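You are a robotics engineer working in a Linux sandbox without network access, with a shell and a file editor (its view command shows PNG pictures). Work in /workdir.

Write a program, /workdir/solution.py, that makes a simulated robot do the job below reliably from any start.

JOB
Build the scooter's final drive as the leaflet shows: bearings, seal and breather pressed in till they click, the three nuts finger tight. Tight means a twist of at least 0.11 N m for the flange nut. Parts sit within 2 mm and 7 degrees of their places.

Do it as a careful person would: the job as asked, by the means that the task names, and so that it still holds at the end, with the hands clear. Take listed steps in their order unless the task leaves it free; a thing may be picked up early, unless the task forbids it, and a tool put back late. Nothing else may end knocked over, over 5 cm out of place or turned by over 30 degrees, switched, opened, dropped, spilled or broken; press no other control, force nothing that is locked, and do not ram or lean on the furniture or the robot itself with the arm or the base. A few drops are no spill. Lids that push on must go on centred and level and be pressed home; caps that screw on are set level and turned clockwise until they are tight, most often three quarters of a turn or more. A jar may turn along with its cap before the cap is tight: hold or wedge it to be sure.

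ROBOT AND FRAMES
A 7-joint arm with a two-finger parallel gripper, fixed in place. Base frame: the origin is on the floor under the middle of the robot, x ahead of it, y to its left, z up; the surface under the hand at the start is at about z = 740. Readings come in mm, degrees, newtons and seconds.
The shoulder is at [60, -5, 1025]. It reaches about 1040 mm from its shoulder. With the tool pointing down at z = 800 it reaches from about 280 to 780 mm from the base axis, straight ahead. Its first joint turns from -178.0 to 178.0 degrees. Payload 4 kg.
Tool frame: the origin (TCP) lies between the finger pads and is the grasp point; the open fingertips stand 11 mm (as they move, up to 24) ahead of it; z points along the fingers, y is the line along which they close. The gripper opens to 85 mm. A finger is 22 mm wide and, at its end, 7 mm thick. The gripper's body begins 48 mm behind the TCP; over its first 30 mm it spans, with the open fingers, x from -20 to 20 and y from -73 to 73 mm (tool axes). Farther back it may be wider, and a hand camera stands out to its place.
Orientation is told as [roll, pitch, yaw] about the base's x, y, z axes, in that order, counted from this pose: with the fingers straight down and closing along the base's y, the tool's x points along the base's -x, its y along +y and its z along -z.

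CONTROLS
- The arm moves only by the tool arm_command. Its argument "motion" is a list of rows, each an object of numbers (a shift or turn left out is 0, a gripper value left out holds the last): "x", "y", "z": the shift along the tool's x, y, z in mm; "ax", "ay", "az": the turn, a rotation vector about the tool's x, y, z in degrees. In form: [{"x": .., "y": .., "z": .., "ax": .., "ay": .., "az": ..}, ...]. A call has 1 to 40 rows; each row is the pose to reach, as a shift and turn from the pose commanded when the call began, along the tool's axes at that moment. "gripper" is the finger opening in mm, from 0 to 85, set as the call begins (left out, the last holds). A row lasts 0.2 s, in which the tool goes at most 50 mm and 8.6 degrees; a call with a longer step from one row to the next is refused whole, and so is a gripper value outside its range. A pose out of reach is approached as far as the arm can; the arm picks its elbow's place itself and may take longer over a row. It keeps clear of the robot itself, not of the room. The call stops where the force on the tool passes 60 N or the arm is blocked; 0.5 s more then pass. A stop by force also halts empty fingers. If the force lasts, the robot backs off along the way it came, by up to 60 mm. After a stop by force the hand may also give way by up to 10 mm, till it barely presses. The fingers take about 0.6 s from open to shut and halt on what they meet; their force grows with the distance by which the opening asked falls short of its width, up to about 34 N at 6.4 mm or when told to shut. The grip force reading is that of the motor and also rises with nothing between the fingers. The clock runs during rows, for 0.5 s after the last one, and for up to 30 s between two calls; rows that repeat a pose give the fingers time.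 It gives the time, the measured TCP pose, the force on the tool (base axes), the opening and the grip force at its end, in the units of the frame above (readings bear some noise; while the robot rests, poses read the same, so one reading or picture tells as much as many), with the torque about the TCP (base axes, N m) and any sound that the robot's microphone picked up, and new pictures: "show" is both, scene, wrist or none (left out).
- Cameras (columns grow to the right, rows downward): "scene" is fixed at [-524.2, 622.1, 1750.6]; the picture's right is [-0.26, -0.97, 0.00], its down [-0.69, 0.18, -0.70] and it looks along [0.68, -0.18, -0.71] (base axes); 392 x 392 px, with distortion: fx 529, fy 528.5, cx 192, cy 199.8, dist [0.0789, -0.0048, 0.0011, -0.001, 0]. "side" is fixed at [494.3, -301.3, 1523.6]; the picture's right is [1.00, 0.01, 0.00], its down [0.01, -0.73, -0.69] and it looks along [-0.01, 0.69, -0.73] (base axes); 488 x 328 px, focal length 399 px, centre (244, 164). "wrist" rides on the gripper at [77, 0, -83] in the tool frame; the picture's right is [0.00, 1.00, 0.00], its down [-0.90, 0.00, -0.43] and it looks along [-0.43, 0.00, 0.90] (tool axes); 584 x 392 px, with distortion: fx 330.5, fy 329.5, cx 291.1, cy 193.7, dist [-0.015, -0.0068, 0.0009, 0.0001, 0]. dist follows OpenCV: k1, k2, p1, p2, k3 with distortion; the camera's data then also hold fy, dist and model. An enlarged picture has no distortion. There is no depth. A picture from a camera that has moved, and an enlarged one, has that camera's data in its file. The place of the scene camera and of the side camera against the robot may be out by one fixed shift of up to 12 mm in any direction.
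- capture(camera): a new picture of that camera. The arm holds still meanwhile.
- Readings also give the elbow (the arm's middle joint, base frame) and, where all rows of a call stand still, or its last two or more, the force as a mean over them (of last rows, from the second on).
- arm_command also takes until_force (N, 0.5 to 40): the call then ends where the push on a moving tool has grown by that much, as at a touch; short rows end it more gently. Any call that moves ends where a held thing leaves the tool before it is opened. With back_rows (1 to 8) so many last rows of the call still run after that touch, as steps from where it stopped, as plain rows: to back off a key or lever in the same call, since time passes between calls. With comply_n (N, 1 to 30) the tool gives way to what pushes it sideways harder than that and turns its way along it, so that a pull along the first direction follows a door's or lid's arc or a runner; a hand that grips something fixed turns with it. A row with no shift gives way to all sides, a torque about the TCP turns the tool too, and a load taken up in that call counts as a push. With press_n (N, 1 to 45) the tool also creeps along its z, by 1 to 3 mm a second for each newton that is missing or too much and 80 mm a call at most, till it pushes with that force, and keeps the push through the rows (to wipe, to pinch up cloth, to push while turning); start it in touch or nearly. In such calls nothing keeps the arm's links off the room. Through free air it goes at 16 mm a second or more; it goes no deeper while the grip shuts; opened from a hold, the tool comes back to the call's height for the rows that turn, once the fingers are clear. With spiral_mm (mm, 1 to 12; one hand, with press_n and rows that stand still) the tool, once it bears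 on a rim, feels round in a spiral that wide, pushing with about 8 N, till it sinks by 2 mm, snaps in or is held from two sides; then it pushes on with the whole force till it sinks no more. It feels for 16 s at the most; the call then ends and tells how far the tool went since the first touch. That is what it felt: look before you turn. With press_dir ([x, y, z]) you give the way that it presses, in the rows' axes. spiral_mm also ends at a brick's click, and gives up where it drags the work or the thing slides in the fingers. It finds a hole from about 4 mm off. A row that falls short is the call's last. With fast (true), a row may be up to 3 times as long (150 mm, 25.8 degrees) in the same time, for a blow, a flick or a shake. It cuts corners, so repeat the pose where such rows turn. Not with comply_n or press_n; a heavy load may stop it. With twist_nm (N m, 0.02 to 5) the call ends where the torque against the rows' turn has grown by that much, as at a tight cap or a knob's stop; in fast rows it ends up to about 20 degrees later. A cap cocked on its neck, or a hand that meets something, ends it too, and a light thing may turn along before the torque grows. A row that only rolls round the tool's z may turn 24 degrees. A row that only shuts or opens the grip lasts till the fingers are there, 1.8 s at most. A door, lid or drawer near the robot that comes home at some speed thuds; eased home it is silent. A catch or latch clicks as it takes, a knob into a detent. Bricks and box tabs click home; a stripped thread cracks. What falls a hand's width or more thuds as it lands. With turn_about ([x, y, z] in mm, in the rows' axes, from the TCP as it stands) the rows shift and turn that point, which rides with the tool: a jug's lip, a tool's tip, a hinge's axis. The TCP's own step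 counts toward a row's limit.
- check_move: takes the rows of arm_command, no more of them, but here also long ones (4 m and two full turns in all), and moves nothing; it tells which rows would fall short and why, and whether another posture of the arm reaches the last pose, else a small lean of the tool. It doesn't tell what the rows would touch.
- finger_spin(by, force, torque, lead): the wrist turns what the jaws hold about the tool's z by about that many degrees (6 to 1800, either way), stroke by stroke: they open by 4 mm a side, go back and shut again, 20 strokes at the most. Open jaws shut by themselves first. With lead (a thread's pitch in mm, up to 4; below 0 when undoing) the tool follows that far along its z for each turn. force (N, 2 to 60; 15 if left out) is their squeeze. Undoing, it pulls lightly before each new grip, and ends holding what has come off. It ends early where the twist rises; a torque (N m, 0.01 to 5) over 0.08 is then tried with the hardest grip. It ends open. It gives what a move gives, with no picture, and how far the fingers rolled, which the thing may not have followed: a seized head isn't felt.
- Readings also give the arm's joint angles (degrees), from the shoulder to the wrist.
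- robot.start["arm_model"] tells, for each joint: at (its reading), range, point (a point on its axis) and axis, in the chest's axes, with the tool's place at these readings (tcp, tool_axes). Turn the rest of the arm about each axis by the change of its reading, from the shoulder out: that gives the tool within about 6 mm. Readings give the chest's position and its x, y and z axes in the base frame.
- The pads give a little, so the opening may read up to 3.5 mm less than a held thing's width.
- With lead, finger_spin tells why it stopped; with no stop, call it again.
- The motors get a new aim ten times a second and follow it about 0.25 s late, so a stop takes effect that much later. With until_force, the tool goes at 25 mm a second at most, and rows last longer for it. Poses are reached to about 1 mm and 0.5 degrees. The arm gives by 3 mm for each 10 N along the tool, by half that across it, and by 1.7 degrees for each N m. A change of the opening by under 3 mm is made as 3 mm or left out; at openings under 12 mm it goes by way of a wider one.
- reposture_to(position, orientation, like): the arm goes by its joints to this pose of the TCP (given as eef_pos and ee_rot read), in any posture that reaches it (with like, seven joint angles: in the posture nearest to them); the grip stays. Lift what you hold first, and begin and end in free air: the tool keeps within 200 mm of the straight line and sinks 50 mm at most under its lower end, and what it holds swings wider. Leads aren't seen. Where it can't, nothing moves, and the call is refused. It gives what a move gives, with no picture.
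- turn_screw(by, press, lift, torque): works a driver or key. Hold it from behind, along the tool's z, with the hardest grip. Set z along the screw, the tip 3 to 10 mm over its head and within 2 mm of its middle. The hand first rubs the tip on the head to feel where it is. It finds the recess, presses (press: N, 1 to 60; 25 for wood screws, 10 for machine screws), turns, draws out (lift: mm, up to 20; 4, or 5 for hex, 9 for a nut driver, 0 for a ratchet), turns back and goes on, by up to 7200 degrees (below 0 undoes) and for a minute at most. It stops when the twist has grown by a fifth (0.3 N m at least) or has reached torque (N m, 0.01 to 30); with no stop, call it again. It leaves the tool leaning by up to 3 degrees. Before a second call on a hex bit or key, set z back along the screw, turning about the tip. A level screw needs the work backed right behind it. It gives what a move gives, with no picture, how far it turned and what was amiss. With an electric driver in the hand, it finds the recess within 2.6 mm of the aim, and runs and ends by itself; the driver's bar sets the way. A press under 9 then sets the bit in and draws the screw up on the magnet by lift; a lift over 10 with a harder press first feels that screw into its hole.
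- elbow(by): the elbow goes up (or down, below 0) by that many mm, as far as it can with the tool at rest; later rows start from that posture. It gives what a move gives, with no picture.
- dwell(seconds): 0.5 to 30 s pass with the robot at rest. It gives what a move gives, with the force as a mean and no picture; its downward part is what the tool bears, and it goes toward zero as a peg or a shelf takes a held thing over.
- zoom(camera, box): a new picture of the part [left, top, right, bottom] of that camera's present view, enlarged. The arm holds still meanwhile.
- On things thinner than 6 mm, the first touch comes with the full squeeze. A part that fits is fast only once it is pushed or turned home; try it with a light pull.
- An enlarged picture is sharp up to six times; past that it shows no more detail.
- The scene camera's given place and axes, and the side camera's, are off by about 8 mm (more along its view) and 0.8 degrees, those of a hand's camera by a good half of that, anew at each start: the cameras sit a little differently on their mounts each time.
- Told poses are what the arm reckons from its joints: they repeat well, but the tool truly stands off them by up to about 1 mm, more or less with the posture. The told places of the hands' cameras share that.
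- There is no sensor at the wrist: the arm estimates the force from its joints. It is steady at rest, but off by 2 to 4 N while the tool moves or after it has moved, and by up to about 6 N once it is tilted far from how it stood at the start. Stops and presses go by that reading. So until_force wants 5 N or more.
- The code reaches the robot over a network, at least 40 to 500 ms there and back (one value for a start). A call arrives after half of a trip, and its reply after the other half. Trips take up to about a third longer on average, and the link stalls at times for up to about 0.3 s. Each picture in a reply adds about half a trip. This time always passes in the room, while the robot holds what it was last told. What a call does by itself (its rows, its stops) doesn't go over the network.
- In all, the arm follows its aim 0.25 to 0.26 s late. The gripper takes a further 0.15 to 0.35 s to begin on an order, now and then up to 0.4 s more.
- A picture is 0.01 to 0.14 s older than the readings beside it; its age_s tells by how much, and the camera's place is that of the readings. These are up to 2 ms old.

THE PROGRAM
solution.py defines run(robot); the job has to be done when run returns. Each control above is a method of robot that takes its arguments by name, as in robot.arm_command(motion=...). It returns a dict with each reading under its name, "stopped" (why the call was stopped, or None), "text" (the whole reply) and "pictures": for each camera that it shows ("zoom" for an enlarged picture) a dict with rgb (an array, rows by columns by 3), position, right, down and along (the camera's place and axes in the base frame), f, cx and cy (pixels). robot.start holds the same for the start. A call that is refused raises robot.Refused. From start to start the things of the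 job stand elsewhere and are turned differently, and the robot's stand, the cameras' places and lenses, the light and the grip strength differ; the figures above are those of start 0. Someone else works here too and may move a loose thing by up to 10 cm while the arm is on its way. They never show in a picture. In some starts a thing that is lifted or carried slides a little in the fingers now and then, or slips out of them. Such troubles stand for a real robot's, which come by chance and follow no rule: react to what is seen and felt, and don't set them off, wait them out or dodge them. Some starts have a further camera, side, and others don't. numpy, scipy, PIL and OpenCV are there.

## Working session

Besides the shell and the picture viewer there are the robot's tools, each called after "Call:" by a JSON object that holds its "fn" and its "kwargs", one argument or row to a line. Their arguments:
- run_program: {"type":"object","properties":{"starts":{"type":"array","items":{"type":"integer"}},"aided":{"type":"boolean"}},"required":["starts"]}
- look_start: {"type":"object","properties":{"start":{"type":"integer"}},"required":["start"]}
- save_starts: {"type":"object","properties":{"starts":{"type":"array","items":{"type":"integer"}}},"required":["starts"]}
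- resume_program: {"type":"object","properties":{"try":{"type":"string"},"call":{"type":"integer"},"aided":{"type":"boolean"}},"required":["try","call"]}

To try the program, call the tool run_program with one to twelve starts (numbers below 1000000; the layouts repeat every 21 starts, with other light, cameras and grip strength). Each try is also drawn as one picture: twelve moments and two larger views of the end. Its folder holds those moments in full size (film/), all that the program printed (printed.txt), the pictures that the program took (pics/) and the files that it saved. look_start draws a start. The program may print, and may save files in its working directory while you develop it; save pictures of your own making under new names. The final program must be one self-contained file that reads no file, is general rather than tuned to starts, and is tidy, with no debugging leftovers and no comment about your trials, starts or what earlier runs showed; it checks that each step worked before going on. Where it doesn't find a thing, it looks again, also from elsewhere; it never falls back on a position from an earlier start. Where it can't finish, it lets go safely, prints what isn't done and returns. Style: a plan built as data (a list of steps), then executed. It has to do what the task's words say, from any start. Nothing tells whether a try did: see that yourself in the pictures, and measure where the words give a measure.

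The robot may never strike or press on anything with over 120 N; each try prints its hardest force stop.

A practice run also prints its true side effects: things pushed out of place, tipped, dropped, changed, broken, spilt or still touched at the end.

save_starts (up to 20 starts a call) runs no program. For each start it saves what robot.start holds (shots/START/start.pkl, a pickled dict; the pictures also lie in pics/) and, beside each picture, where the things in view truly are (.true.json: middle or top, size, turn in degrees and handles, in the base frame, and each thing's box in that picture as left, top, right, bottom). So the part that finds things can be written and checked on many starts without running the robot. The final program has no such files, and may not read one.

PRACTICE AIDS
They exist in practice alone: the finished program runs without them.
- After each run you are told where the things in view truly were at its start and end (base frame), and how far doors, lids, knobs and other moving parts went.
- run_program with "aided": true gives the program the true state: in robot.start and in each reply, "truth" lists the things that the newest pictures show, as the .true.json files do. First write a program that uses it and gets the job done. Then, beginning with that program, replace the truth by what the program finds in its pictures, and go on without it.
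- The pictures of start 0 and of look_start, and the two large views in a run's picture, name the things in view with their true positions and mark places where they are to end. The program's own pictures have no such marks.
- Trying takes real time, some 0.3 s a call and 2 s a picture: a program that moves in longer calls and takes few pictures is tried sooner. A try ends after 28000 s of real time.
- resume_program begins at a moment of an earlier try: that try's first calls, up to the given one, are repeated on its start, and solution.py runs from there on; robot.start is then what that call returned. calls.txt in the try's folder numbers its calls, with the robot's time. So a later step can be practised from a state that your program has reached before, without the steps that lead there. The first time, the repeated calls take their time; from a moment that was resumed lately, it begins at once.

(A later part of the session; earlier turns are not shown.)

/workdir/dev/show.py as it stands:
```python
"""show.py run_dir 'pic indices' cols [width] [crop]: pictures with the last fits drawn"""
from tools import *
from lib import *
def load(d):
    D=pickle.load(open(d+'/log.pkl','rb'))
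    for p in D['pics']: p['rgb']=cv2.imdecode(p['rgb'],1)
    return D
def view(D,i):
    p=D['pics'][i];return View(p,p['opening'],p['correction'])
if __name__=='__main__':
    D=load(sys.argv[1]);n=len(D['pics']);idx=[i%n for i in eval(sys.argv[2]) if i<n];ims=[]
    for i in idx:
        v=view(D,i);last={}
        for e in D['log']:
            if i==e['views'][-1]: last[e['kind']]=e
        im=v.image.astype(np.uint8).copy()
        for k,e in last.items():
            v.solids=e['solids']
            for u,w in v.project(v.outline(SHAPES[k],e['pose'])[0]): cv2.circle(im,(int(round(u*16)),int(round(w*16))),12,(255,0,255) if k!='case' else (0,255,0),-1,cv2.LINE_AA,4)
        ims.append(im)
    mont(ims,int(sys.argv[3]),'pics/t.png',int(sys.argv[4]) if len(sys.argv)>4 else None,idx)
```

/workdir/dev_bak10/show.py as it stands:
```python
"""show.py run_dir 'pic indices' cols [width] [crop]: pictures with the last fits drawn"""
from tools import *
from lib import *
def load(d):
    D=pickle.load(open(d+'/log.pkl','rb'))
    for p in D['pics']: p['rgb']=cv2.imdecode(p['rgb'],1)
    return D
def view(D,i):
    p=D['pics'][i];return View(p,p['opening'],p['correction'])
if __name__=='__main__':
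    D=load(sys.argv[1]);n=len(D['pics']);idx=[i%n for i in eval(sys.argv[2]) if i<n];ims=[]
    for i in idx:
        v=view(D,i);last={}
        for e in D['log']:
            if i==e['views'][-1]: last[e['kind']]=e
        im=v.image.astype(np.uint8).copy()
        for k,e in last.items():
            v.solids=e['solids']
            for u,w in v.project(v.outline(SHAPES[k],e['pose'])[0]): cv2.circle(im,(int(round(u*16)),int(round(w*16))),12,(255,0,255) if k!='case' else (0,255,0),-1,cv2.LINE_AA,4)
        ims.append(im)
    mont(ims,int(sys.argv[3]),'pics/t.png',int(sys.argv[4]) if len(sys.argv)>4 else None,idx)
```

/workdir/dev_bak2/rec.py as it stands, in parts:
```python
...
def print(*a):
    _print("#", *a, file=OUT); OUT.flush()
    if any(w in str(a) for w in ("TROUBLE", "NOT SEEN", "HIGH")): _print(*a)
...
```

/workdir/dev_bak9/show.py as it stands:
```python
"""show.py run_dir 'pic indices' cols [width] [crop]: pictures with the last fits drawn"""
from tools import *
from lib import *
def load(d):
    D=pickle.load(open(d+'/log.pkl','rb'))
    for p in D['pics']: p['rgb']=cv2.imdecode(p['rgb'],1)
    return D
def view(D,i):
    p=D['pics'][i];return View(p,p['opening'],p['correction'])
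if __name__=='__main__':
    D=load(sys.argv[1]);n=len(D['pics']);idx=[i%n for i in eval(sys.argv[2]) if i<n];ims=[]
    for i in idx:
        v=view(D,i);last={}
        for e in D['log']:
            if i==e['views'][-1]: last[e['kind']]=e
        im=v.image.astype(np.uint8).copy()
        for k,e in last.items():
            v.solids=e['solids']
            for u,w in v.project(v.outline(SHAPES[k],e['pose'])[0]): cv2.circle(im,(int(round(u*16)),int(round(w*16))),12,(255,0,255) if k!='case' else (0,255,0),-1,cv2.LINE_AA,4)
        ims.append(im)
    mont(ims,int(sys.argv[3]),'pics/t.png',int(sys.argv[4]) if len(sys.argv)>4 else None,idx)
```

Call:
{"fn": "run_program", "kwargs": {
  "starts": [85,86,87,88,89,90,91,92,93,94],
  "aided": false
}}

```text
start 85: the program ran to its end; ended at 1050 s after 485 calls; force stops 0; side effects: none; picture: runs/040_start85/film.png
truly, at the start (base frame, mm): gear case on its stand middle [393.0, -414.0, 783.0], turned -136.0 degrees; dark countershaft middle [208.0, -528.0, 770.0], turned -131.0 degrees; long output shaft middle [162.0, -581.0, 785.0], turned -131.0 degrees; golden input shaft middle [117.0, -634.0, 770.0], turned -131.0 degrees; large final gear middle [122.0, -472.0, 754.0], turned -131.0 degrees; smaller counter gear middle [37.0, -519.0, 752.0], turned -85.0 degrees; bronze collar middle [303.0, -634.0, 744.0], turned 129.0 degrees; countershaft washer middle [71.0, -688.0, 752.0], turned -131.0 degrees; case dowel middle [19.0, -643.0, 755.0], turned -131.0 degrees; case dowel middle [-26.0, -605.0, 755.0], turned -131.0 degrees; green case gasket middle [473.0, -122.0, 752.0], turned -131.0 degrees; gear case cover middle [583.0, -219.0, 774.0], turned -131.0 degrees; ball bearing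 middle [220.0, -779.0, 745.0], turned 78.0 degrees; ball bearing middle [226.0, -600.0, 749.0], turned 157.0 degrees; ball bearing middle [168.0, -679.0, 749.0], turned -131.0 degrees; flange nut middle [702.0, -142.0, 750.0], turned -131.0 degrees
truly, at the end (base frame, mm): gear case on its stand middle [393.0, -414.0, 783.0], turned -136.0 degrees; dark countershaft middle [394.0, -412.0, 783.0], turned -106.0 degrees; long output shaft middle [363.0, -443.0, 798.0], turned -116.0 degrees; golden input shaft middle [423.0, -384.0, 783.0], turned -135.0 degrees; large final gear middle [363.0, -444.0, 781.0], turned -108.0 degrees; smaller counter gear middle [395.0, -412.0, 790.0], turned -91.0 degrees; bronze collar middle [363.0, -444.0, 795.0], turned 144.0 degrees; case dowel middle [436.0, -424.0, 768.0], turned 124.0 degrees; green case gasket middle [392.0, -414.0, 769.0], turned -136.0 degrees; gear case cover middle [392.0, -414.0, 799.0], turned -135.0 degrees; ball bearing middle [363.0, -443.0, 763.0], turned 121.0 degrees; ball bearing middle [423.0, -384.0, 763.0], turned -114.0 degrees; ball bearing middle [394.0, -412.0, 763.0], turned -44.0 degrees; flange nut middle [446.0, -362.0, 817.0], turned -148.0 degrees; flange nut middle [376.0, -488.0, 817.0], turned 100.0 degrees; flange nut middle [319.0, -429.0, 817.0], turned 111.0 degrees

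start 86: the program ran to its end; ended at 1405 s after 621 calls; force stops 0; side effects: none; picture: runs/040_start86/film.png
truly, at the start (base frame, mm): gear case on its stand middle [390.0, 436.0, 783.0], turned 120.0 degrees; dark countershaft middle [486.0, 253.0, 770.0], turned -50.0 degrees; long output shaft middle [531.0, 199.0, 785.0], turned -50.0 degrees; golden input shaft middle [575.0, 145.0, 770.0], turned -50.0 degrees; large final gear middle [416.0, 178.0, 754.0], turned -50.0 degrees; smaller counter gear middle [485.0, 120.0, 752.0], turned -1.0 degrees; bronze collar middle [581.0, 375.0, 744.0], turned -21.0 degrees; countershaft washer middle [620.0, 91.0, 752.0], turned -50.0 degrees; case dowel middle [567.0, 48.0, 755.0], turned -50.0 degrees; case dowel middle [521.0, 10.0, 755.0], turned -50.0 degrees; green case gasket middle [94.0, 509.0, 752.0], turned -43.0 degrees; gear case cover middle [194.0, 617.0, 774.0], turned -43.0 degrees; ball bearing middle [538.0, 296.0, 749.0], turned -50.0 degrees; ball bearing middle [591.0, 226.0, 749.0], turned 125.0 degrees; ball bearing middle [628.0, 189.0, 749.0], turned -50.0 degrees; flange nut middle [120.0, 737.0, 750.0], turned -43.0 degrees
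truly, at the end (base frame, mm): gear case on its stand middle [390.0, 436.0, 783.0], turned 120.0 degrees; dark countershaft middle [391.0, 435.0, 783.0], turned -15.0 degrees; long output shaft middle [368.0, 472.0, 798.0], turned -20.0 degrees; golden input shaft middle [411.0, 400.0, 783.0], turned 15.0 degrees; large final gear middle [368.0, 473.0, 781.0], turned -26.0 degrees; smaller counter gear middle [391.0, 435.0, 790.0], turned 69.0 degrees; bronze collar middle [368.0, 473.0, 795.0], turned 129.0 degrees; countershaft washer middle [390.0, 434.0, 799.0], turned 9.0 degrees; case dowel middle [422.0, 467.0, 768.0], turned -5.0 degrees; green case gasket middle [390.0, 437.0, 769.0], turned 120.0 degrees; gear case cover middle [390.0, 437.0, 799.0], turned 121.0 degrees; ball bearing middle [411.0, 400.0, 763.0], turned 5.0 degrees; ball bearing middle [391.0, 435.0, 763.0], turned -164.0 degrees; ball bearing middle [368.0, 473.0, 763.0], turned -11.0 degrees; flange nut middle [427.0, 372.0, 817.0], turned -126.0 degrees; flange nut middle [393.0, 512.0, 817.0], turned -53.0 degrees
Mishap with the input shaft: the part slipped out of the fingers.
Mishap with the second nut: the nut is no longer where it was.
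Mishap with the seal: the part slipped out of the fingers.

start 87: the program ran to its end; ended at 1015 s after 490 calls; force stops 0; side effects: none; picture: runs/040_start87/film.png
truly, at the start (base frame, mm): gear case on its stand middle [379.0, 485.0, 783.0], turned -52.0 degrees; dark countershaft middle [482.0, 322.0, 770.0], turned -42.0 degrees; long output shaft middle [534.0, 275.0, 785.0], turned -42.0 degrees; golden input shaft middle [585.0, 199.0, 769.0], turned 171.0 degrees; large final gear middle [423.0, 238.0, 754.0], turned -42.0 degrees; smaller counter gear middle [508.0, 119.0, 752.0], turned -52.0 degrees; bronze collar middle [577.0, 443.0, 744.0], turned -101.0 degrees; countershaft washer middle [637.0, 181.0, 752.0], turned -42.0 degrees; case dowel middle [592.0, 131.0, 755.0], turned -42.0 degrees; case dowel middle [551.0, 86.0, 755.0], turned -42.0 degrees; green case gasket middle [96.0, 575.0, 752.0], turned -45.0 degrees; gear case cover middle [196.0, 662.0, 774.0], turned -51.0 degrees; ball bearing middle [518.0, 383.0, 749.0], turned -82.0 degrees; ball bearing middle [580.0, 325.0, 749.0], turned -42.0 degrees; ball bearing middle [631.0, 278.0, 749.0], turned -42.0 degrees; flange nut middle [131.0, 803.0, 750.0], turned -45.0 degrees
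truly, at the end (base frame, mm): gear case on its stand middle [379.0, 484.0, 783.0], turned -52.0 degrees; dark countershaft middle [378.0, 486.0, 783.0], turned -22.0 degrees; long output shaft middle [405.0, 451.0, 798.0], turned -19.0 degrees; golden input shaft middle [353.0, 518.0, 783.0], turned -128.0 degrees; large final gear middle [405.0, 451.0, 781.0], turned -12.0 degrees; smaller counter gear middle [378.0, 486.0, 790.0], turned 26.0 degrees; bronze collar middle [405.0, 451.0, 795.0], turned -48.0 degrees; case dowel middle [393.0, 527.0, 768.0], turned -154.0 degrees; green case gasket middle [379.0, 484.0, 769.0], turned -52.0 degrees; gear case cover middle [379.0, 484.0, 799.0], turned -52.0 degrees; ball bearing middle [353.0, 517.0, 763.0], turned -19.0 degrees; ball bearing middle [378.0, 486.0, 763.0], turned 35.0 degrees; ball bearing middle [405.0, 451.0, 763.0], turned -26.0 degrees; flange nut middle [333.0, 542.0, 817.0], turned -113.0 degrees; flange nut middle [451.0, 460.0, 817.0], turned -118.0 degrees; flange nut middle [387.0, 409.0, 817.0], turned -127.0 degrees

start 88: the program ran to its end; ended at 1024 s after 489 calls; force stops 0; side effects: none; picture: runs/040_start88/film.png
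truly, at the start (base frame, mm): gear case on its stand middle [498.0, 339.0, 783.0], turned -45.0 degrees; dark countershaft middle [605.0, 159.0, 770.0], turned -45.0 degrees; long output shaft middle [654.0, 110.0, 785.0], turned -45.0 degrees; golden input shaft middle [780.0, 95.0, 769.0], turned 9.0 degrees; large final gear middle [542.0, 78.0, 754.0], turned -45.0 degrees; smaller counter gear middle [590.0, -10.0, 752.0], turned 69.0 degrees; bronze collar middle [811.0, 142.0, 744.0], turned 66.0 degrees; countershaft washer middle [753.0, 11.0, 752.0], turned -45.0 degrees; case dowel middle [705.0, -37.0, 755.0], turned -45.0 degrees; case dowel middle [663.0, -80.0, 755.0], turned -45.0 degrees; green case gasket middle [169.0, 420.0, 752.0], turned -45.0 degrees; gear case cover middle [273.0, 524.0, 774.0], turned -45.0 degrees; ball bearing middle [809.0, 240.0, 745.0], turned -91.0 degrees; ball bearing middle [663.0, 22.0, 749.0], turned 129.0 degrees; ball bearing middle [723.0, 151.0, 749.0], turned 116.0 degrees; flange nut middle [204.0, 647.0, 750.0], turned -45.0 degrees
truly, at the end (base frame, mm): gear case on its stand middle [499.0, 339.0, 783.0], turned -45.0 degrees; dark countershaft middle [497.0, 340.0, 783.0], turned -15.0 degrees; long output shaft middle [528.0, 309.0, 798.0], turned -30.0 degrees; golden input shaft middle [469.0, 369.0, 783.0], turned 0.0 degrees; large final gear middle [528.0, 309.0, 781.0], turned -29.0 degrees; smaller counter gear middle [497.0, 340.0, 790.0], turned 57.0 degrees; bronze collar middle [528.0, 309.0, 795.0], turned 67.0 degrees; countershaft washer middle [497.0, 340.0, 799.0], turned -46.0 degrees; case dowel middle [508.0, 382.0, 768.0], turned -150.0 degrees; case dowel middle [475.0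, 302.0, 768.0], turned 15.0 degrees; green case gasket middle [499.0, 338.0, 769.0], turned -45.0 degrees; gear case cover middle [499.0, 337.0, 799.0], turned -45.0 degrees; ball bearing middle [528.0, 309.0, 763.0], turned -51.0 degrees; ball bearing middle [469.0, 369.0, 763.0], turned 108.0 degrees; ball bearing middle [497.0, 340.0, 763.0], turned -165.0 degrees; flange nut middle [447.0, 391.0, 817.0], turned -158.0 degrees
Mishap with the second nut: the nut is no longer where it was.

start 89: the program ran to its end; ended at 1688 s after 611 calls; force stops 0; side effects: none; picture: runs/040_start89/film.png
truly, at the start (base frame, mm): gear case on its stand middle [525.0, 287.0, 783.0], turned 42.0 degrees; dark countershaft middle [605.0, 159.0, 770.0], turned -45.0 degrees; long output shaft middle [654.0, 110.0, 785.0], turned -45.0 degrees; golden input shaft middle [704.0, 60.0, 770.0], turned -45.0 degrees; large final gear middle [542.0, 78.0, 754.0], turned -45.0 degrees; smaller counter gear middle [663.0, 0.0, 752.0], turned 47.0 degrees; bronze collar middle [827.0, 124.0, 744.0], turned 39.0 degrees; countershaft washer middle [753.0, 11.0, 752.0], turned -45.0 degrees; case dowel middle [705.0, -37.0, 755.0], turned -45.0 degrees; case dowel middle [663.0, -80.0, 755.0], turned -45.0 degrees; green case gasket middle [198.0, 423.0, 752.0], turned -38.0 degrees; gear case cover middle [308.0, 528.0, 774.0], turned 147.0 degrees; ball bearing middle [793.0, 224.0, 745.0], turned -49.0 degrees; ball bearing middle [677.0, 170.0, 749.0], turned -126.0 degrees; ball bearing middle [752.0, 108.0, 749.0], turned -45.0 degrees; flange nut middle [204.0, 653.0, 750.0], turned -38.0 degrees
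truly, at the end (base frame, mm): gear case on its stand middle [525.0, 287.0, 783.0], turned 42.0 degrees; dark countershaft middle [524.0, 285.0, 783.0], turned -33.0 degrees; long output shaft middle [556.0, 315.0, 798.0], turned -32.0 degrees; golden input shaft middle [494.0, 259.0, 783.0], turned -19.0 degrees; large final gear middle [556.0, 315.0, 781.0], turned -59.0 degrees; smaller counter gear middle [524.0, 285.0, 790.0], turned 88.0 degrees; green case gasket middle [526.0, 287.0, 769.0], turned 42.0 degrees; gear case cover middle [526.0, 287.0, 799.0], turned 43.0 degrees; ball bearing middle [556.0, 315.0, 763.0], turned -114.0 degrees; ball bearing middle [494.0, 259.0, 763.0], turned -117.0 degrees; ball bearing middle [524.0, 285.0, 763.0], turned -37.0 degrees; flange nut middle [470.0, 237.0, 817.0], turned -101.0 degrees; flange nut middle [545.0, 360.0, 817.0], turned -73.0 degrees; flange nut middle [600.0, 299.0, 817.0], turned -106.0 degrees; oil seal middle [556.0, 315.0, 816.0], turned -101.0 degrees; red breather cap middle [499.0, 262.0, 819.0], turned -113.0 degrees
Mishap with the wide-end bearing: the part slipped out of the fingers.
Mishap with the countershaft: the part slipped out of the fingers.
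Mishap with the large gear: the part slipped out of the fingers.
Mishap with the collar: the part slipped out of the fingers.

start 90: the program ran to its end; ended at 981 s after 476 calls; force stops 0; side effects: none; picture: runs/040_start90/film.png
truly, at the start (base frame, mm): gear case on its stand middle [432.0, 393.0, 783.0], turned -43.0 degrees; dark countershaft middle [534.0, 230.0, 770.0], turned -45.0 degrees; long output shaft middle [583.0, 180.0, 785.0], turned -45.0 degrees; golden input shaft middle [554.0, -21.0, 769.0], turned -133.0 degrees; large final gear middle [471.0, 148.0, 754.0], turned -45.0 degrees; smaller counter gear middle [557.0, 68.0, 752.0], turned -59.0 degrees; bronze collar middle [607.0, 270.0, 748.0], turned -159.0 degrees; countershaft washer middle [682.0, 81.0, 752.0], turned -45.0 degrees; case dowel middle [634.0, 33.0, 755.0], turned -45.0 degrees; case dowel middle [592.0, -9.0, 755.0], turned -45.0 degrees; green case gasket middle [112.0, 469.0, 752.0], turned -48.0 degrees; gear case cover middle [222.0, 567.0, 774.0], turned -48.0 degrees; ball bearing middle [742.0, 236.0, 745.0], turned -32.0 degrees; ball bearing middle [631.0, 228.0, 749.0], turned -45.0 degrees; ball bearing middle [698.0, 182.0, 749.0], turned -157.0 degrees; flange nut middle [160.0, 694.0, 750.0], turned -48.0 degrees
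truly, at the end (base frame, mm): gear case on its stand middle [432.0, 393.0, 783.0], turned -43.0 degrees; dark countershaft middle [431.0, 394.0, 783.0], turned -29.0 degrees; long output shaft middle [463.0, 364.0, 798.0], turned -12.0 degrees; golden input shaft middle [401.0, 422.0, 783.0], turned -45.0 degrees; large final gear middle [463.0, 364.0, 781.0], turned -20.0 degrees; smaller counter gear middle [431.0, 394.0, 790.0], turned -62.0 degrees; case dowel middle [440.0, 436.0, 768.0], turned -148.0 degrees; green case gasket middle [433.0, 391.0, 769.0], turned -44.0 degrees; gear case cover middle [432.0, 392.0, 799.0], turned -43.0 degrees; ball bearing middle [463.0, 364.0, 763.0], turned -5.0 degrees; ball bearing middle [402.0, 421.0, 763.0], turned 41.0 degrees; ball bearing middle [431.0, 394.0, 763.0], turned -53.0 degrees; flange nut middle [378.0, 443.0, 817.0], turned -109.0 degrees; flange nut middle [507.0, 379.0, 817.0], turned -107.0 degrees; flange nut middle [451.0, 319.0, 817.0], turned -155.0 degrees; oil seal middle [463.0, 364.0, 816.0], turned -122.0 degrees

start 91: the program ran to its end; ended at 1046 s after 492 calls; force stops 0; side effects: none; picture: runs/040_start91/film.png
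truly, at the start (base frame, mm): gear case on its stand middle [623.0, -35.0, 783.0], turned 104.0 degrees; dark countershaft middle [590.0, -215.0, 770.0], turned -90.0 degrees; long output shaft middle [590.0, -285.0, 785.0], turned -90.0 degrees; golden input shaft middle [590.0, -355.0, 770.0], turned -90.0 degrees; large final gear middle [488.0, -228.0, 754.0], turned -90.0 degrees; smaller counter gear middle [488.0, -332.0, 752.0], turned -90.0 degrees; bronze collar middle [728.0, -199.0, 744.0], turned -73.0 degrees; countershaft washer middle [590.0, -425.0, 752.0], turned -90.0 degrees; case dowel middle [522.0, -425.0, 755.0], turned -90.0 degrees; case dowel middle [462.0, -425.0, 755.0], turned -90.0 degrees; green case gasket middle [462.0, 275.0, 752.0], turned -90.0 degrees; gear case cover middle [609.0, 275.0, 774.0], turned -90.0 degrees; ball bearing middle [724.0, -368.0, 745.0], turned -70.0 degrees; ball bearing middle [658.0, -285.0, 749.0], turned -90.0 degrees; ball bearing middle [643.0, -377.0, 749.0], turned -47.0 degrees; flange nut middle [647.0, 410.0, 750.0], turned -90.0 degrees
truly, at the end (base frame, mm): gear case on its stand middle [623.0, -35.0, 783.0], turned 104.0 degrees; dark countershaft middle [624.0, -37.0, 783.0], turned -77.0 degrees; long output shaft middle [613.0, 5.0, 798.0], turned -60.0 degrees; golden input shaft middle [634.0, -76.0, 783.0], turned -91.0 degrees; large final gear middle [613.0, 6.0, 781.0], turned -58.0 degrees; smaller counter gear middle [624.0, -37.0, 790.0], turned -76.0 degrees; case dowel middle [662.0, -15.0, 768.0], turned 164.0 degrees; green case gasket middle [623.0, -34.0, 769.0], turned 104.0 degrees; gear case cover middle [623.0, -34.0, 799.0], turned 105.0 degrees; ball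 bearing middle [613.0, 5.0, 763.0], turned -55.0 degrees; ball bearing middle [634.0, -76.0, 763.0], turned -113.0 degrees; flange nut middle [568.0, 16.0, 817.0], turned -119.0 degrees; flange nut middle [641.0, -107.0, 817.0], turned 174.0 degrees; flange nut middle [647.0, 37.0, 817.0], turned 171.0 degrees; oil seal middle [612.0, 5.0, 816.0], turned -150.0 degrees; red breather cap middle [632.0, -70.0, 819.0], turned 180.0 degrees
Mishap with the first nut: the nut is no longer where it was.

start 92: the program ran to its end; ended at 1321 s after 534 calls; force stops 0; side effects: none; picture: runs/040_start92/film.png
truly, at the start (base frame, mm): gear case on its stand middle [455.0, 353.0, 783.0], turned -121.0 degrees; dark countershaft middle [569.0, 194.0, 770.0], turned -45.0 degrees; long output shaft middle [619.0, 145.0, 785.0], turned -45.0 degrees; golden input shaft middle [701.0, 93.0, 769.0], turned 24.0 degrees; large final gear middle [506.0, 113.0, 754.0], turned -45.0 degrees; smaller counter gear middle [596.0, 29.0, 752.0], turned 141.0 degrees; bronze collar middle [769.0, 229.0, 744.0], turned -84.0 degrees; countershaft washer middle [718.0, 46.0, 752.0], turned -45.0 degrees; case dowel middle [670.0, -2.0, 755.0], turned -45.0 degrees; case dowel middle [627.0, -45.0, 755.0], turned -45.0 degrees; green case gasket middle [149.0, 431.0, 752.0], turned -44.0 degrees; gear case cover middle [251.0, 537.0, 774.0], turned -44.0 degrees; ball bearing middle [826.0, 163.0, 745.0], turned 110.0 degrees; ball bearing middle [709.0, 170.0, 749.0], turned 74.0 degrees; ball bearing middle [583.0, -56.0, 749.0], turned 119.0 degrees; flange nut middle [180.0, 659.0, 750.0], turned -44.0 degrees
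truly, at the end (base frame, mm): gear case on its stand middle [455.0, 353.0, 783.0], turned -121.0 degrees; dark countershaft middle [456.0, 354.0, 783.0], turned -16.0 degrees; long output shaft middle [434.0, 316.0, 798.0], turned -16.0 degrees; golden input shaft middle [477.0, 389.0, 783.0], turned 58.0 degrees; large final gear middle [434.0, 316.0, 781.0], turned -76.0 degrees; smaller counter gear middle [456.0, 354.0, 790.0], turned -165.0 degrees; bronze collar middle [434.0, 316.0, 795.0], turned -54.0 degrees; countershaft washer middle [456.0, 354.0, 799.0], turned 166.0 degrees; case dowel middle [500.0, 354.0, 768.0], turned 110.0 degrees; green case gasket middle [455.0, 351.0, 769.0], turned -121.0 degrees; gear case cover middle [455.0, 352.0, 799.0], turned -121.0 degrees; ball bearing middle [434.0, 317.0, 763.0], turned 99.0 degrees; ball bearing middle [456.0, 354.0, 763.0], turned 82.0 degrees; ball bearing middle [477.0, 389.0, 763.0], turned 155.0 degrees; flange nut middle [493.0, 416.0, 817.0], turned -131.0 degrees; flange nut middle [458.0, 277.0, 817.0], turned -149.0 degrees
Mishap with the washer: the part slipped out of the fingers.
Mishap with the washer: the washer had to be set on its stand again.

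start 93: the program ran to its end; ended at 1041 s after 483 calls; force stops 0; side effects: none; picture: runs/040_start93/film.png
truly, at the start (base frame, mm): gear case on its stand middle [526.0, 435.0, 783.0], turned -38.0 degrees; dark countershaft middle [655.0, 259.0, 770.0], turned -49.0 degrees; long output shaft middle [701.0, 206.0, 785.0], turned -49.0 degrees; golden input shaft middle [711.0, 142.0, 769.0], turned -151.0 degrees; large final gear middle [587.0, 182.0, 754.0], turned -49.0 degrees; smaller counter gear middle [655.0, 104.0, 752.0], turned -49.0 degrees; bronze collar middle [876.0, 306.0, 744.0], turned 77.0 degrees; countershaft washer middle [793.0, 100.0, 752.0], turned -49.0 degrees; case dowel middle [741.0, 55.0, 755.0], turned -49.0 degrees; case dowel middle [696.0, 16.0, 755.0], turned -49.0 degrees; green case gasket middle [243.0, 519.0, 752.0], turned -37.0 degrees; gear case cover middle [332.0, 636.0, 774.0], turned -37.0 degrees; ball bearing middle [707.0, 303.0, 749.0], turned -49.0 degrees; ball bearing middle [775.0, 256.0, 749.0], turned -148.0 degrees; ball bearing middle [558.0, 117.0, 749.0], turned -138.0 degrees; flange nut middle [247.0, 749.0, 750.0], turned -37.0 degrees
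truly, at the end (base frame, mm): gear case on its stand middle [526.0, 435.0, 783.0], turned -39.0 degrees; dark countershaft middle [525.0, 436.0, 783.0], turned -39.0 degrees; long output shaft middle [559.0, 409.0, 798.0], turned -27.0 degrees; golden input shaft middle [493.0, 461.0, 783.0], turned -159.0 degrees; large final gear middle [559.0, 409.0, 781.0], turned -33.0 degrees; smaller counter gear middle [524.0, 436.0, 790.0], turned -57.0 degrees; case dowel middle [507.0, 395.0, 768.0], turned 1.0 degrees; green case gasket middle [527.0, 434.0, 769.0], turned -39.0 degrees; gear case cover middle [526.0, 434.0, 799.0], turned -38.0 degrees; ball bearing middle [524.0, 436.0, 763.0], turned -93.0 degrees; ball bearing middle [559.0, 408.0, 763.0], turned -116.0 degrees; ball bearing middle [493.0, 461.0, 763.0], turned -168.0 degrees; flange nut middle [468.0, 481.0, 817.0], turned -93.0 degrees; flange nut middle [602.0, 427.0, 817.0], turned -103.0 degrees; flange nut middle [550.0, 363.0, 817.0], turned -92.0 degrees; oil seal middle [559.0, 409.0, 816.0], turned -103.0 degrees

start 94: the program ran to its end; ended at 1130 s after 512 calls; force stops 0; side effects: none; picture: runs/040_start94/film.png
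truly, at the start (base frame, mm): gear case on its stand middle [389.0, 407.0, 783.0], turned -38.0 degrees; dark countershaft middle [499.0, 265.0, 770.0], turned -45.0 degrees; long output shaft middle [548.0, 216.0, 785.0], turned -45.0 degrees; golden input shaft middle [416.0, 101.0, 769.0], turned -100.0 degrees; large final gear middle [436.0, 184.0, 754.0], turned -45.0 degrees; smaller counter gear middle [503.0, 78.0, 752.0], turned -101.0 degrees; bronze collar middle [738.0, 278.0, 744.0], turned 61.0 degrees; countershaft washer middle [647.0, 117.0, 752.0], turned -45.0 degrees; case dowel middle [599.0, 69.0, 755.0], turned -45.0 degrees; case dowel middle [556.0, 26.0, 755.0], turned -45.0 degrees; green case gasket middle [75.0, 503.0, 752.0], turned -44.0 degrees; gear case cover middle [177.0, 608.0, 774.0], turned -44.0 degrees; ball bearing middle [699.0, 333.0, 745.0], turned -50.0 degrees; ball bearing middle [568.0, 162.0, 749.0], turned 119.0 degrees; ball bearing middle [646.0, 214.0, 749.0], turned -45.0 degrees; flange nut middle [106.0, 730.0, 750.0], turned -44.0 degrees
truly, at the end (base frame, mm): gear case on its stand middle [389.0, 407.0, 783.0], turned -38.0 degrees; dark countershaft middle [387.0, 409.0, 783.0], turned -25.0 degrees; long output shaft middle [422.0, 382.0, 798.0], turned -23.0 degrees; golden input shaft middle [355.0, 433.0, 783.0], turned -23.0 degrees; large final gear middle [422.0, 382.0, 781.0], turned -38.0 degrees; smaller counter gear middle [387.0, 409.0, 790.0], turned -115.0 degrees; countershaft washer middle [387.0, 409.0, 799.0], turned -52.0 degrees; case dowel middle [392.0, 451.0, 768.0], turned -143.0 degrees; green case gasket middle [389.0, 407.0, 769.0], turned -38.0 degrees; gear case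 cover middle [389.0, 407.0, 799.0], turned -38.0 degrees; ball bearing middle [422.0, 382.0, 763.0], turned -32.0 degrees; ball bearing middle [355.0, 433.0, 763.0], turned -119.0 degrees; ball bearing middle [387.0, 408.0, 763.0], turned -72.0 degrees; flange nut middle [330.0, 453.0, 817.0], turned -110.0 degrees; flange nut middle [464.0, 400.0, 817.0], turned -104.0 degrees; flange nut middle [414.0, 336.0, 817.0], turned -150.0 degrees
```

```bash
cd /workdir && cat dev/endv.py && python3 dev/endv.py 040 && for d in runs/040_start*; do echo == $d; cat $d/printed.txt | tail -8; done
```

```text
"""end views: the last close-up of each try, and a summary of gauges and nut stops"""
from show import *
import re
run=sys.argv[1];ims=[];names=[]
for d in sorted(glob.glob(f'runs/{run}_start*')):
    fs=sorted(f for f in glob.glob(d+'/pics/*.png'))
    im=cv2.imread(fs[-1])[...,::-1];ims.append(np.ascontiguousarray(im));names.append(d.split('start')[1])
mont(ims,5,'pics/t.png',380,names)
== runs/040_start85
== runs/040_start86
Mishap with the input shaft: the part slipped out of the fingers.
Mishap with the second nut: the nut is no longer where it was.
Mishap with the seal: the part slipped out of the fingers.
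== runs/040_start87
== runs/040_start88
Mishap with the second nut: the nut is no longer where it was.
== runs/040_start89
Mishap with the wide-end bearing: the part slipped out of the fingers.
Mishap with the countershaft: the part slipped out of the fingers.
Mishap with the large gear: the part slipped out of the fingers.
Mishap with the collar: the part slipped out of the fingers.
== runs/040_start90
== runs/040_start91
Mishap with the first nut: the nut is no longer where it was.
== runs/040_start92
Mishap with the washer: the part slipped out of the fingers.
Mishap with the washer: the washer had to be set on its stand again.
== runs/040_start93
== runs/040_start94
```

View /workdir/pics/t.png

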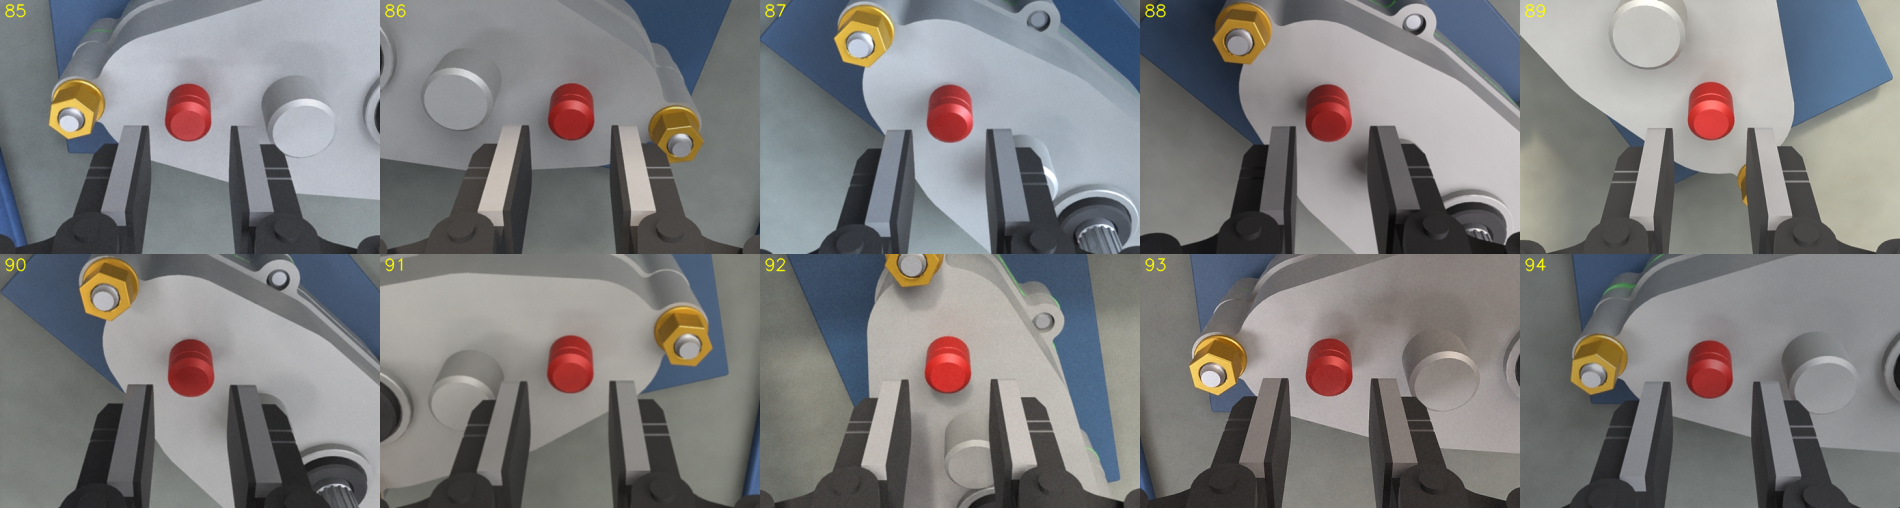

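```bash
cd /workdir && ls runs/040_start85 runs/040_start85/film | head -40; grep -i -E "click|finger_spin" runs/040_start85/calls.txt | cut -c1-260 | head -30; python3 -c "
import cv2
print(cv2.imread('runs/040_start85/film.png').shape)"
```

```text
runs/040_start85:
calls.txt
film
film.png
pics
printed.txt
solution.py

runs/040_start85/film:
00_0s.png
01_24s.png
02_102s.png
03_132s.png
04_193s.png
05_241s.png
06_339s.png
07_419s.png
08_599s.png
09_748s.png
10_984s.png
11_1050s.png
336 580.0 s finger_spin
337 599.4 s finger_spin
338 624.9 s finger_spin
339 636.5 s finger_spin
380 747.6 s finger_spin
381 766.7 s finger_spin
382 792.7 s finger_spin
383 804.0 s finger_spin
424 914.8 s finger_spin
425 934.1 s finger_spin
426 960.3 s finger_spin
427 971.6 s finger_spin
(1000, 1280, 3)
```

View /workdir/runs/040_start86/film.png

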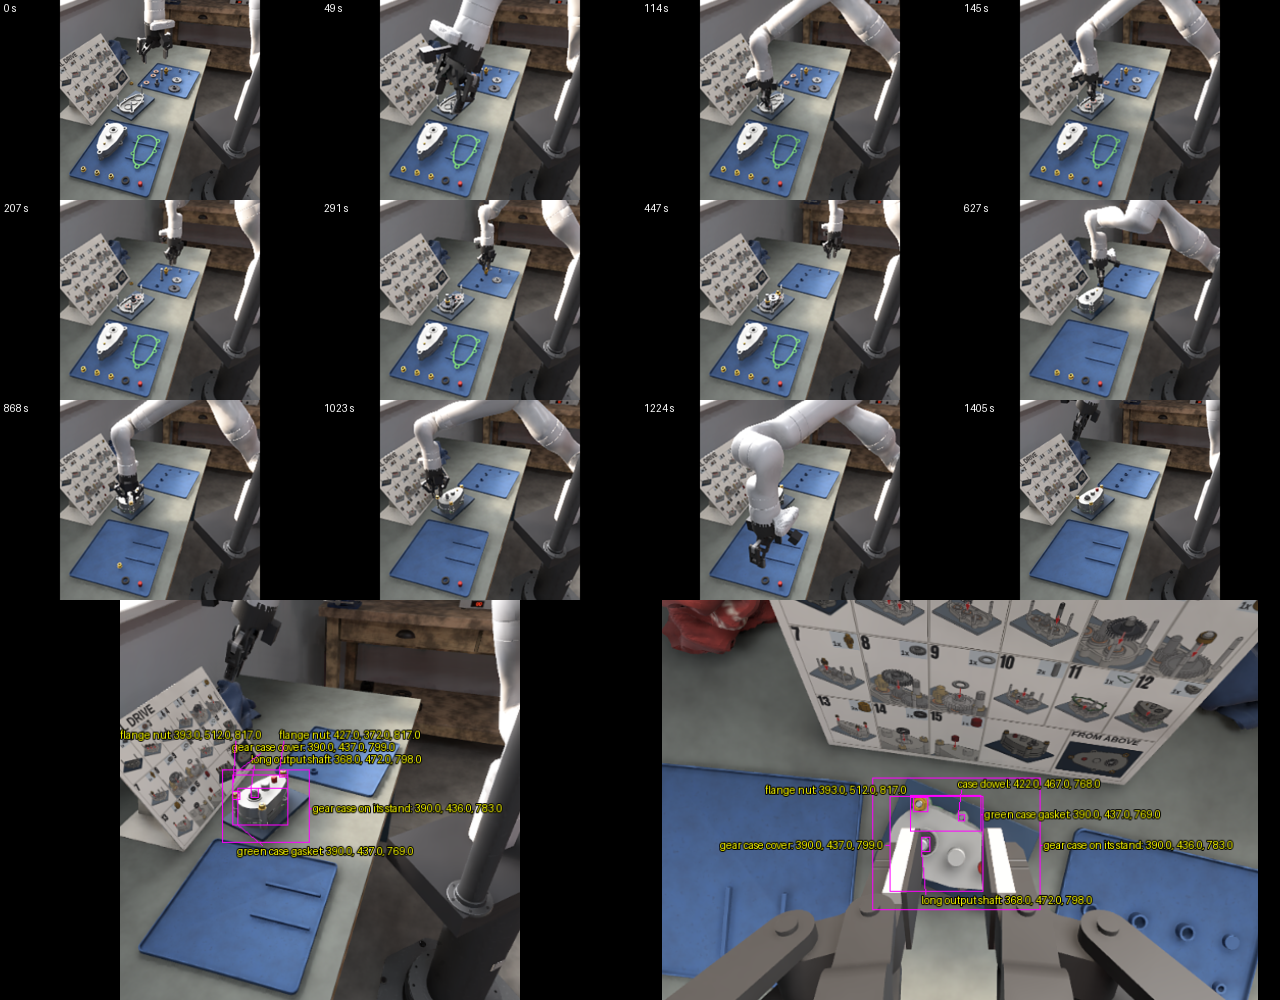

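```bash
cd /workdir && cat > dev/endv2.py <<'EOF'
import sys, glob, cv2, numpy as np
sys.path.insert(0,'dev')
run=sys.argv[1]
rows=[];seals=[]
for d in sorted(glob.glob(f'runs/{run}_start*')):
    f=sorted(glob.glob(d+'/film/*.png'))[-1]
    im=cv2.imread(f); im=cv2.resize(im,(380,380),interpolation=cv2.INTER_AREA if im.shape[0]>380 else cv2.INTER_CUBIC)
    cv2.putText(im,d.split('start')[1],(4,18),0,0.6,(0,255,255),2); rows.append(im)
cv2.imwrite('pics/end_all.png',np.vstack([np.hstack(rows[:5]),np.hstack(rows[5:])]))
ims=[]
for d in sorted(glob.glob(f'runs/{run}_start*')):
    fs=sorted(glob.glob(d+'/pics/*.png'))[-9:]
    r=[cv2.resize(cv2.imread(f),(210,141)) for f in fs]
    cv2.putText(r[0],d.split('start')[1],(4,18),0,0.6,(0,255,255),2)
    ims.append(np.hstack(r))
cv2.imwrite('pics/end_last.png',np.vstack(ims))
EOF
python3 dev/endv2.py 040; grep -n -i -E "click|twist" solution.py | head -30
```

```text
872:ARM_SPAN, MOST_TWIST = 712.0, 155.0
909:def from_polar(bearing, distance, height, twist=0.0, pitch=0.0, roll=0.0):
911:    return hand_pose(point, bearing + twist - 180, pitch, roll)
931:    """A penalty for a pose of the hand that twists the wrist, bends it too little or too much, or is too far."""
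932:    twist = abs(polar(pose)[3])
933:    return (twist / 150 + max(0, twist - MOST_TWIST) + max(0, abs(wrist_bend(pose) - 60) - 48) / 2
938:    return stretch(pose) <= ARM_SPAN and abs(polar(pose)[3]) <= MOST_TWIST
971:        self.pose, self.holding, self.clicked = np.eye(4), None, False
978:        self.clicked |= any(sound in str(reply.get("heard")) for sound in ("snap", "click"))
1350:        bearing, _, _, twist, *_ = polar(goal)
1351:        self.travel(self.aloft(from_polar(bearing, NEAR, 0, twist), self.under), self.under, **options)
1356:        bearing, _, _, twist, *_ = polar(self.arm.pose)
1358:            self.travel(from_polar(bearing, NEAR, self.floor + 260, twist), self.under)
1366:    def view_from(self, point, twist, height, margin):
1367:        """A picture of the point from the side on which that twist of the wrist puts the camera."""
1369:        spot = point + aside * heading(bearing_of(point) + twist)
1371:            pose = from_polar(bearing_of(spot), distance, self.floor + height, twist)
1405:        for twist, turn, nearer in ((-120, 0, -20), (-40, 3.5, 0), (40, -3.5, 0), (120, 0, 20)):
1406:            stations.append(from_polar(bearing + turn, distance - nearer, self.floor + 160, twist))
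1466:        views = self.views_over(point) + [self.view_from(point, twist, 190, 100) for twist in (0, 120, -120)]
1474:                close = [self.view_from(middle, twist, height, shape.size + 15) for twist in (-120, 0, 120)]
1695:        if abs(polar(self.taken_from @ inv(self.held.pose))[3]) > MOST_TWIST:
1815:            twist = polar(self.arm.pose)[3]
1817:                view = self.view_from(top, twist - np.copysign(80, twist), CLEAR + 34, margin)
1866:        """Push the part down till it clicks."""
1868:            if not self.arm.clicked or height > 1.2:
1871:        if height > (1.2 if self.arm.clicked else 0.5):
1878:        hold = max(holds, key=lambda pose: wrap(polar(pose)[3] + 180 - MOST_TWIST))
1890:            turn = min(angle, polar(arm.pose)[3] + MOST_TWIST)
1896:        """Turn the nut till the twist stops a fresh grip at once; tell whether it came to that."""
```

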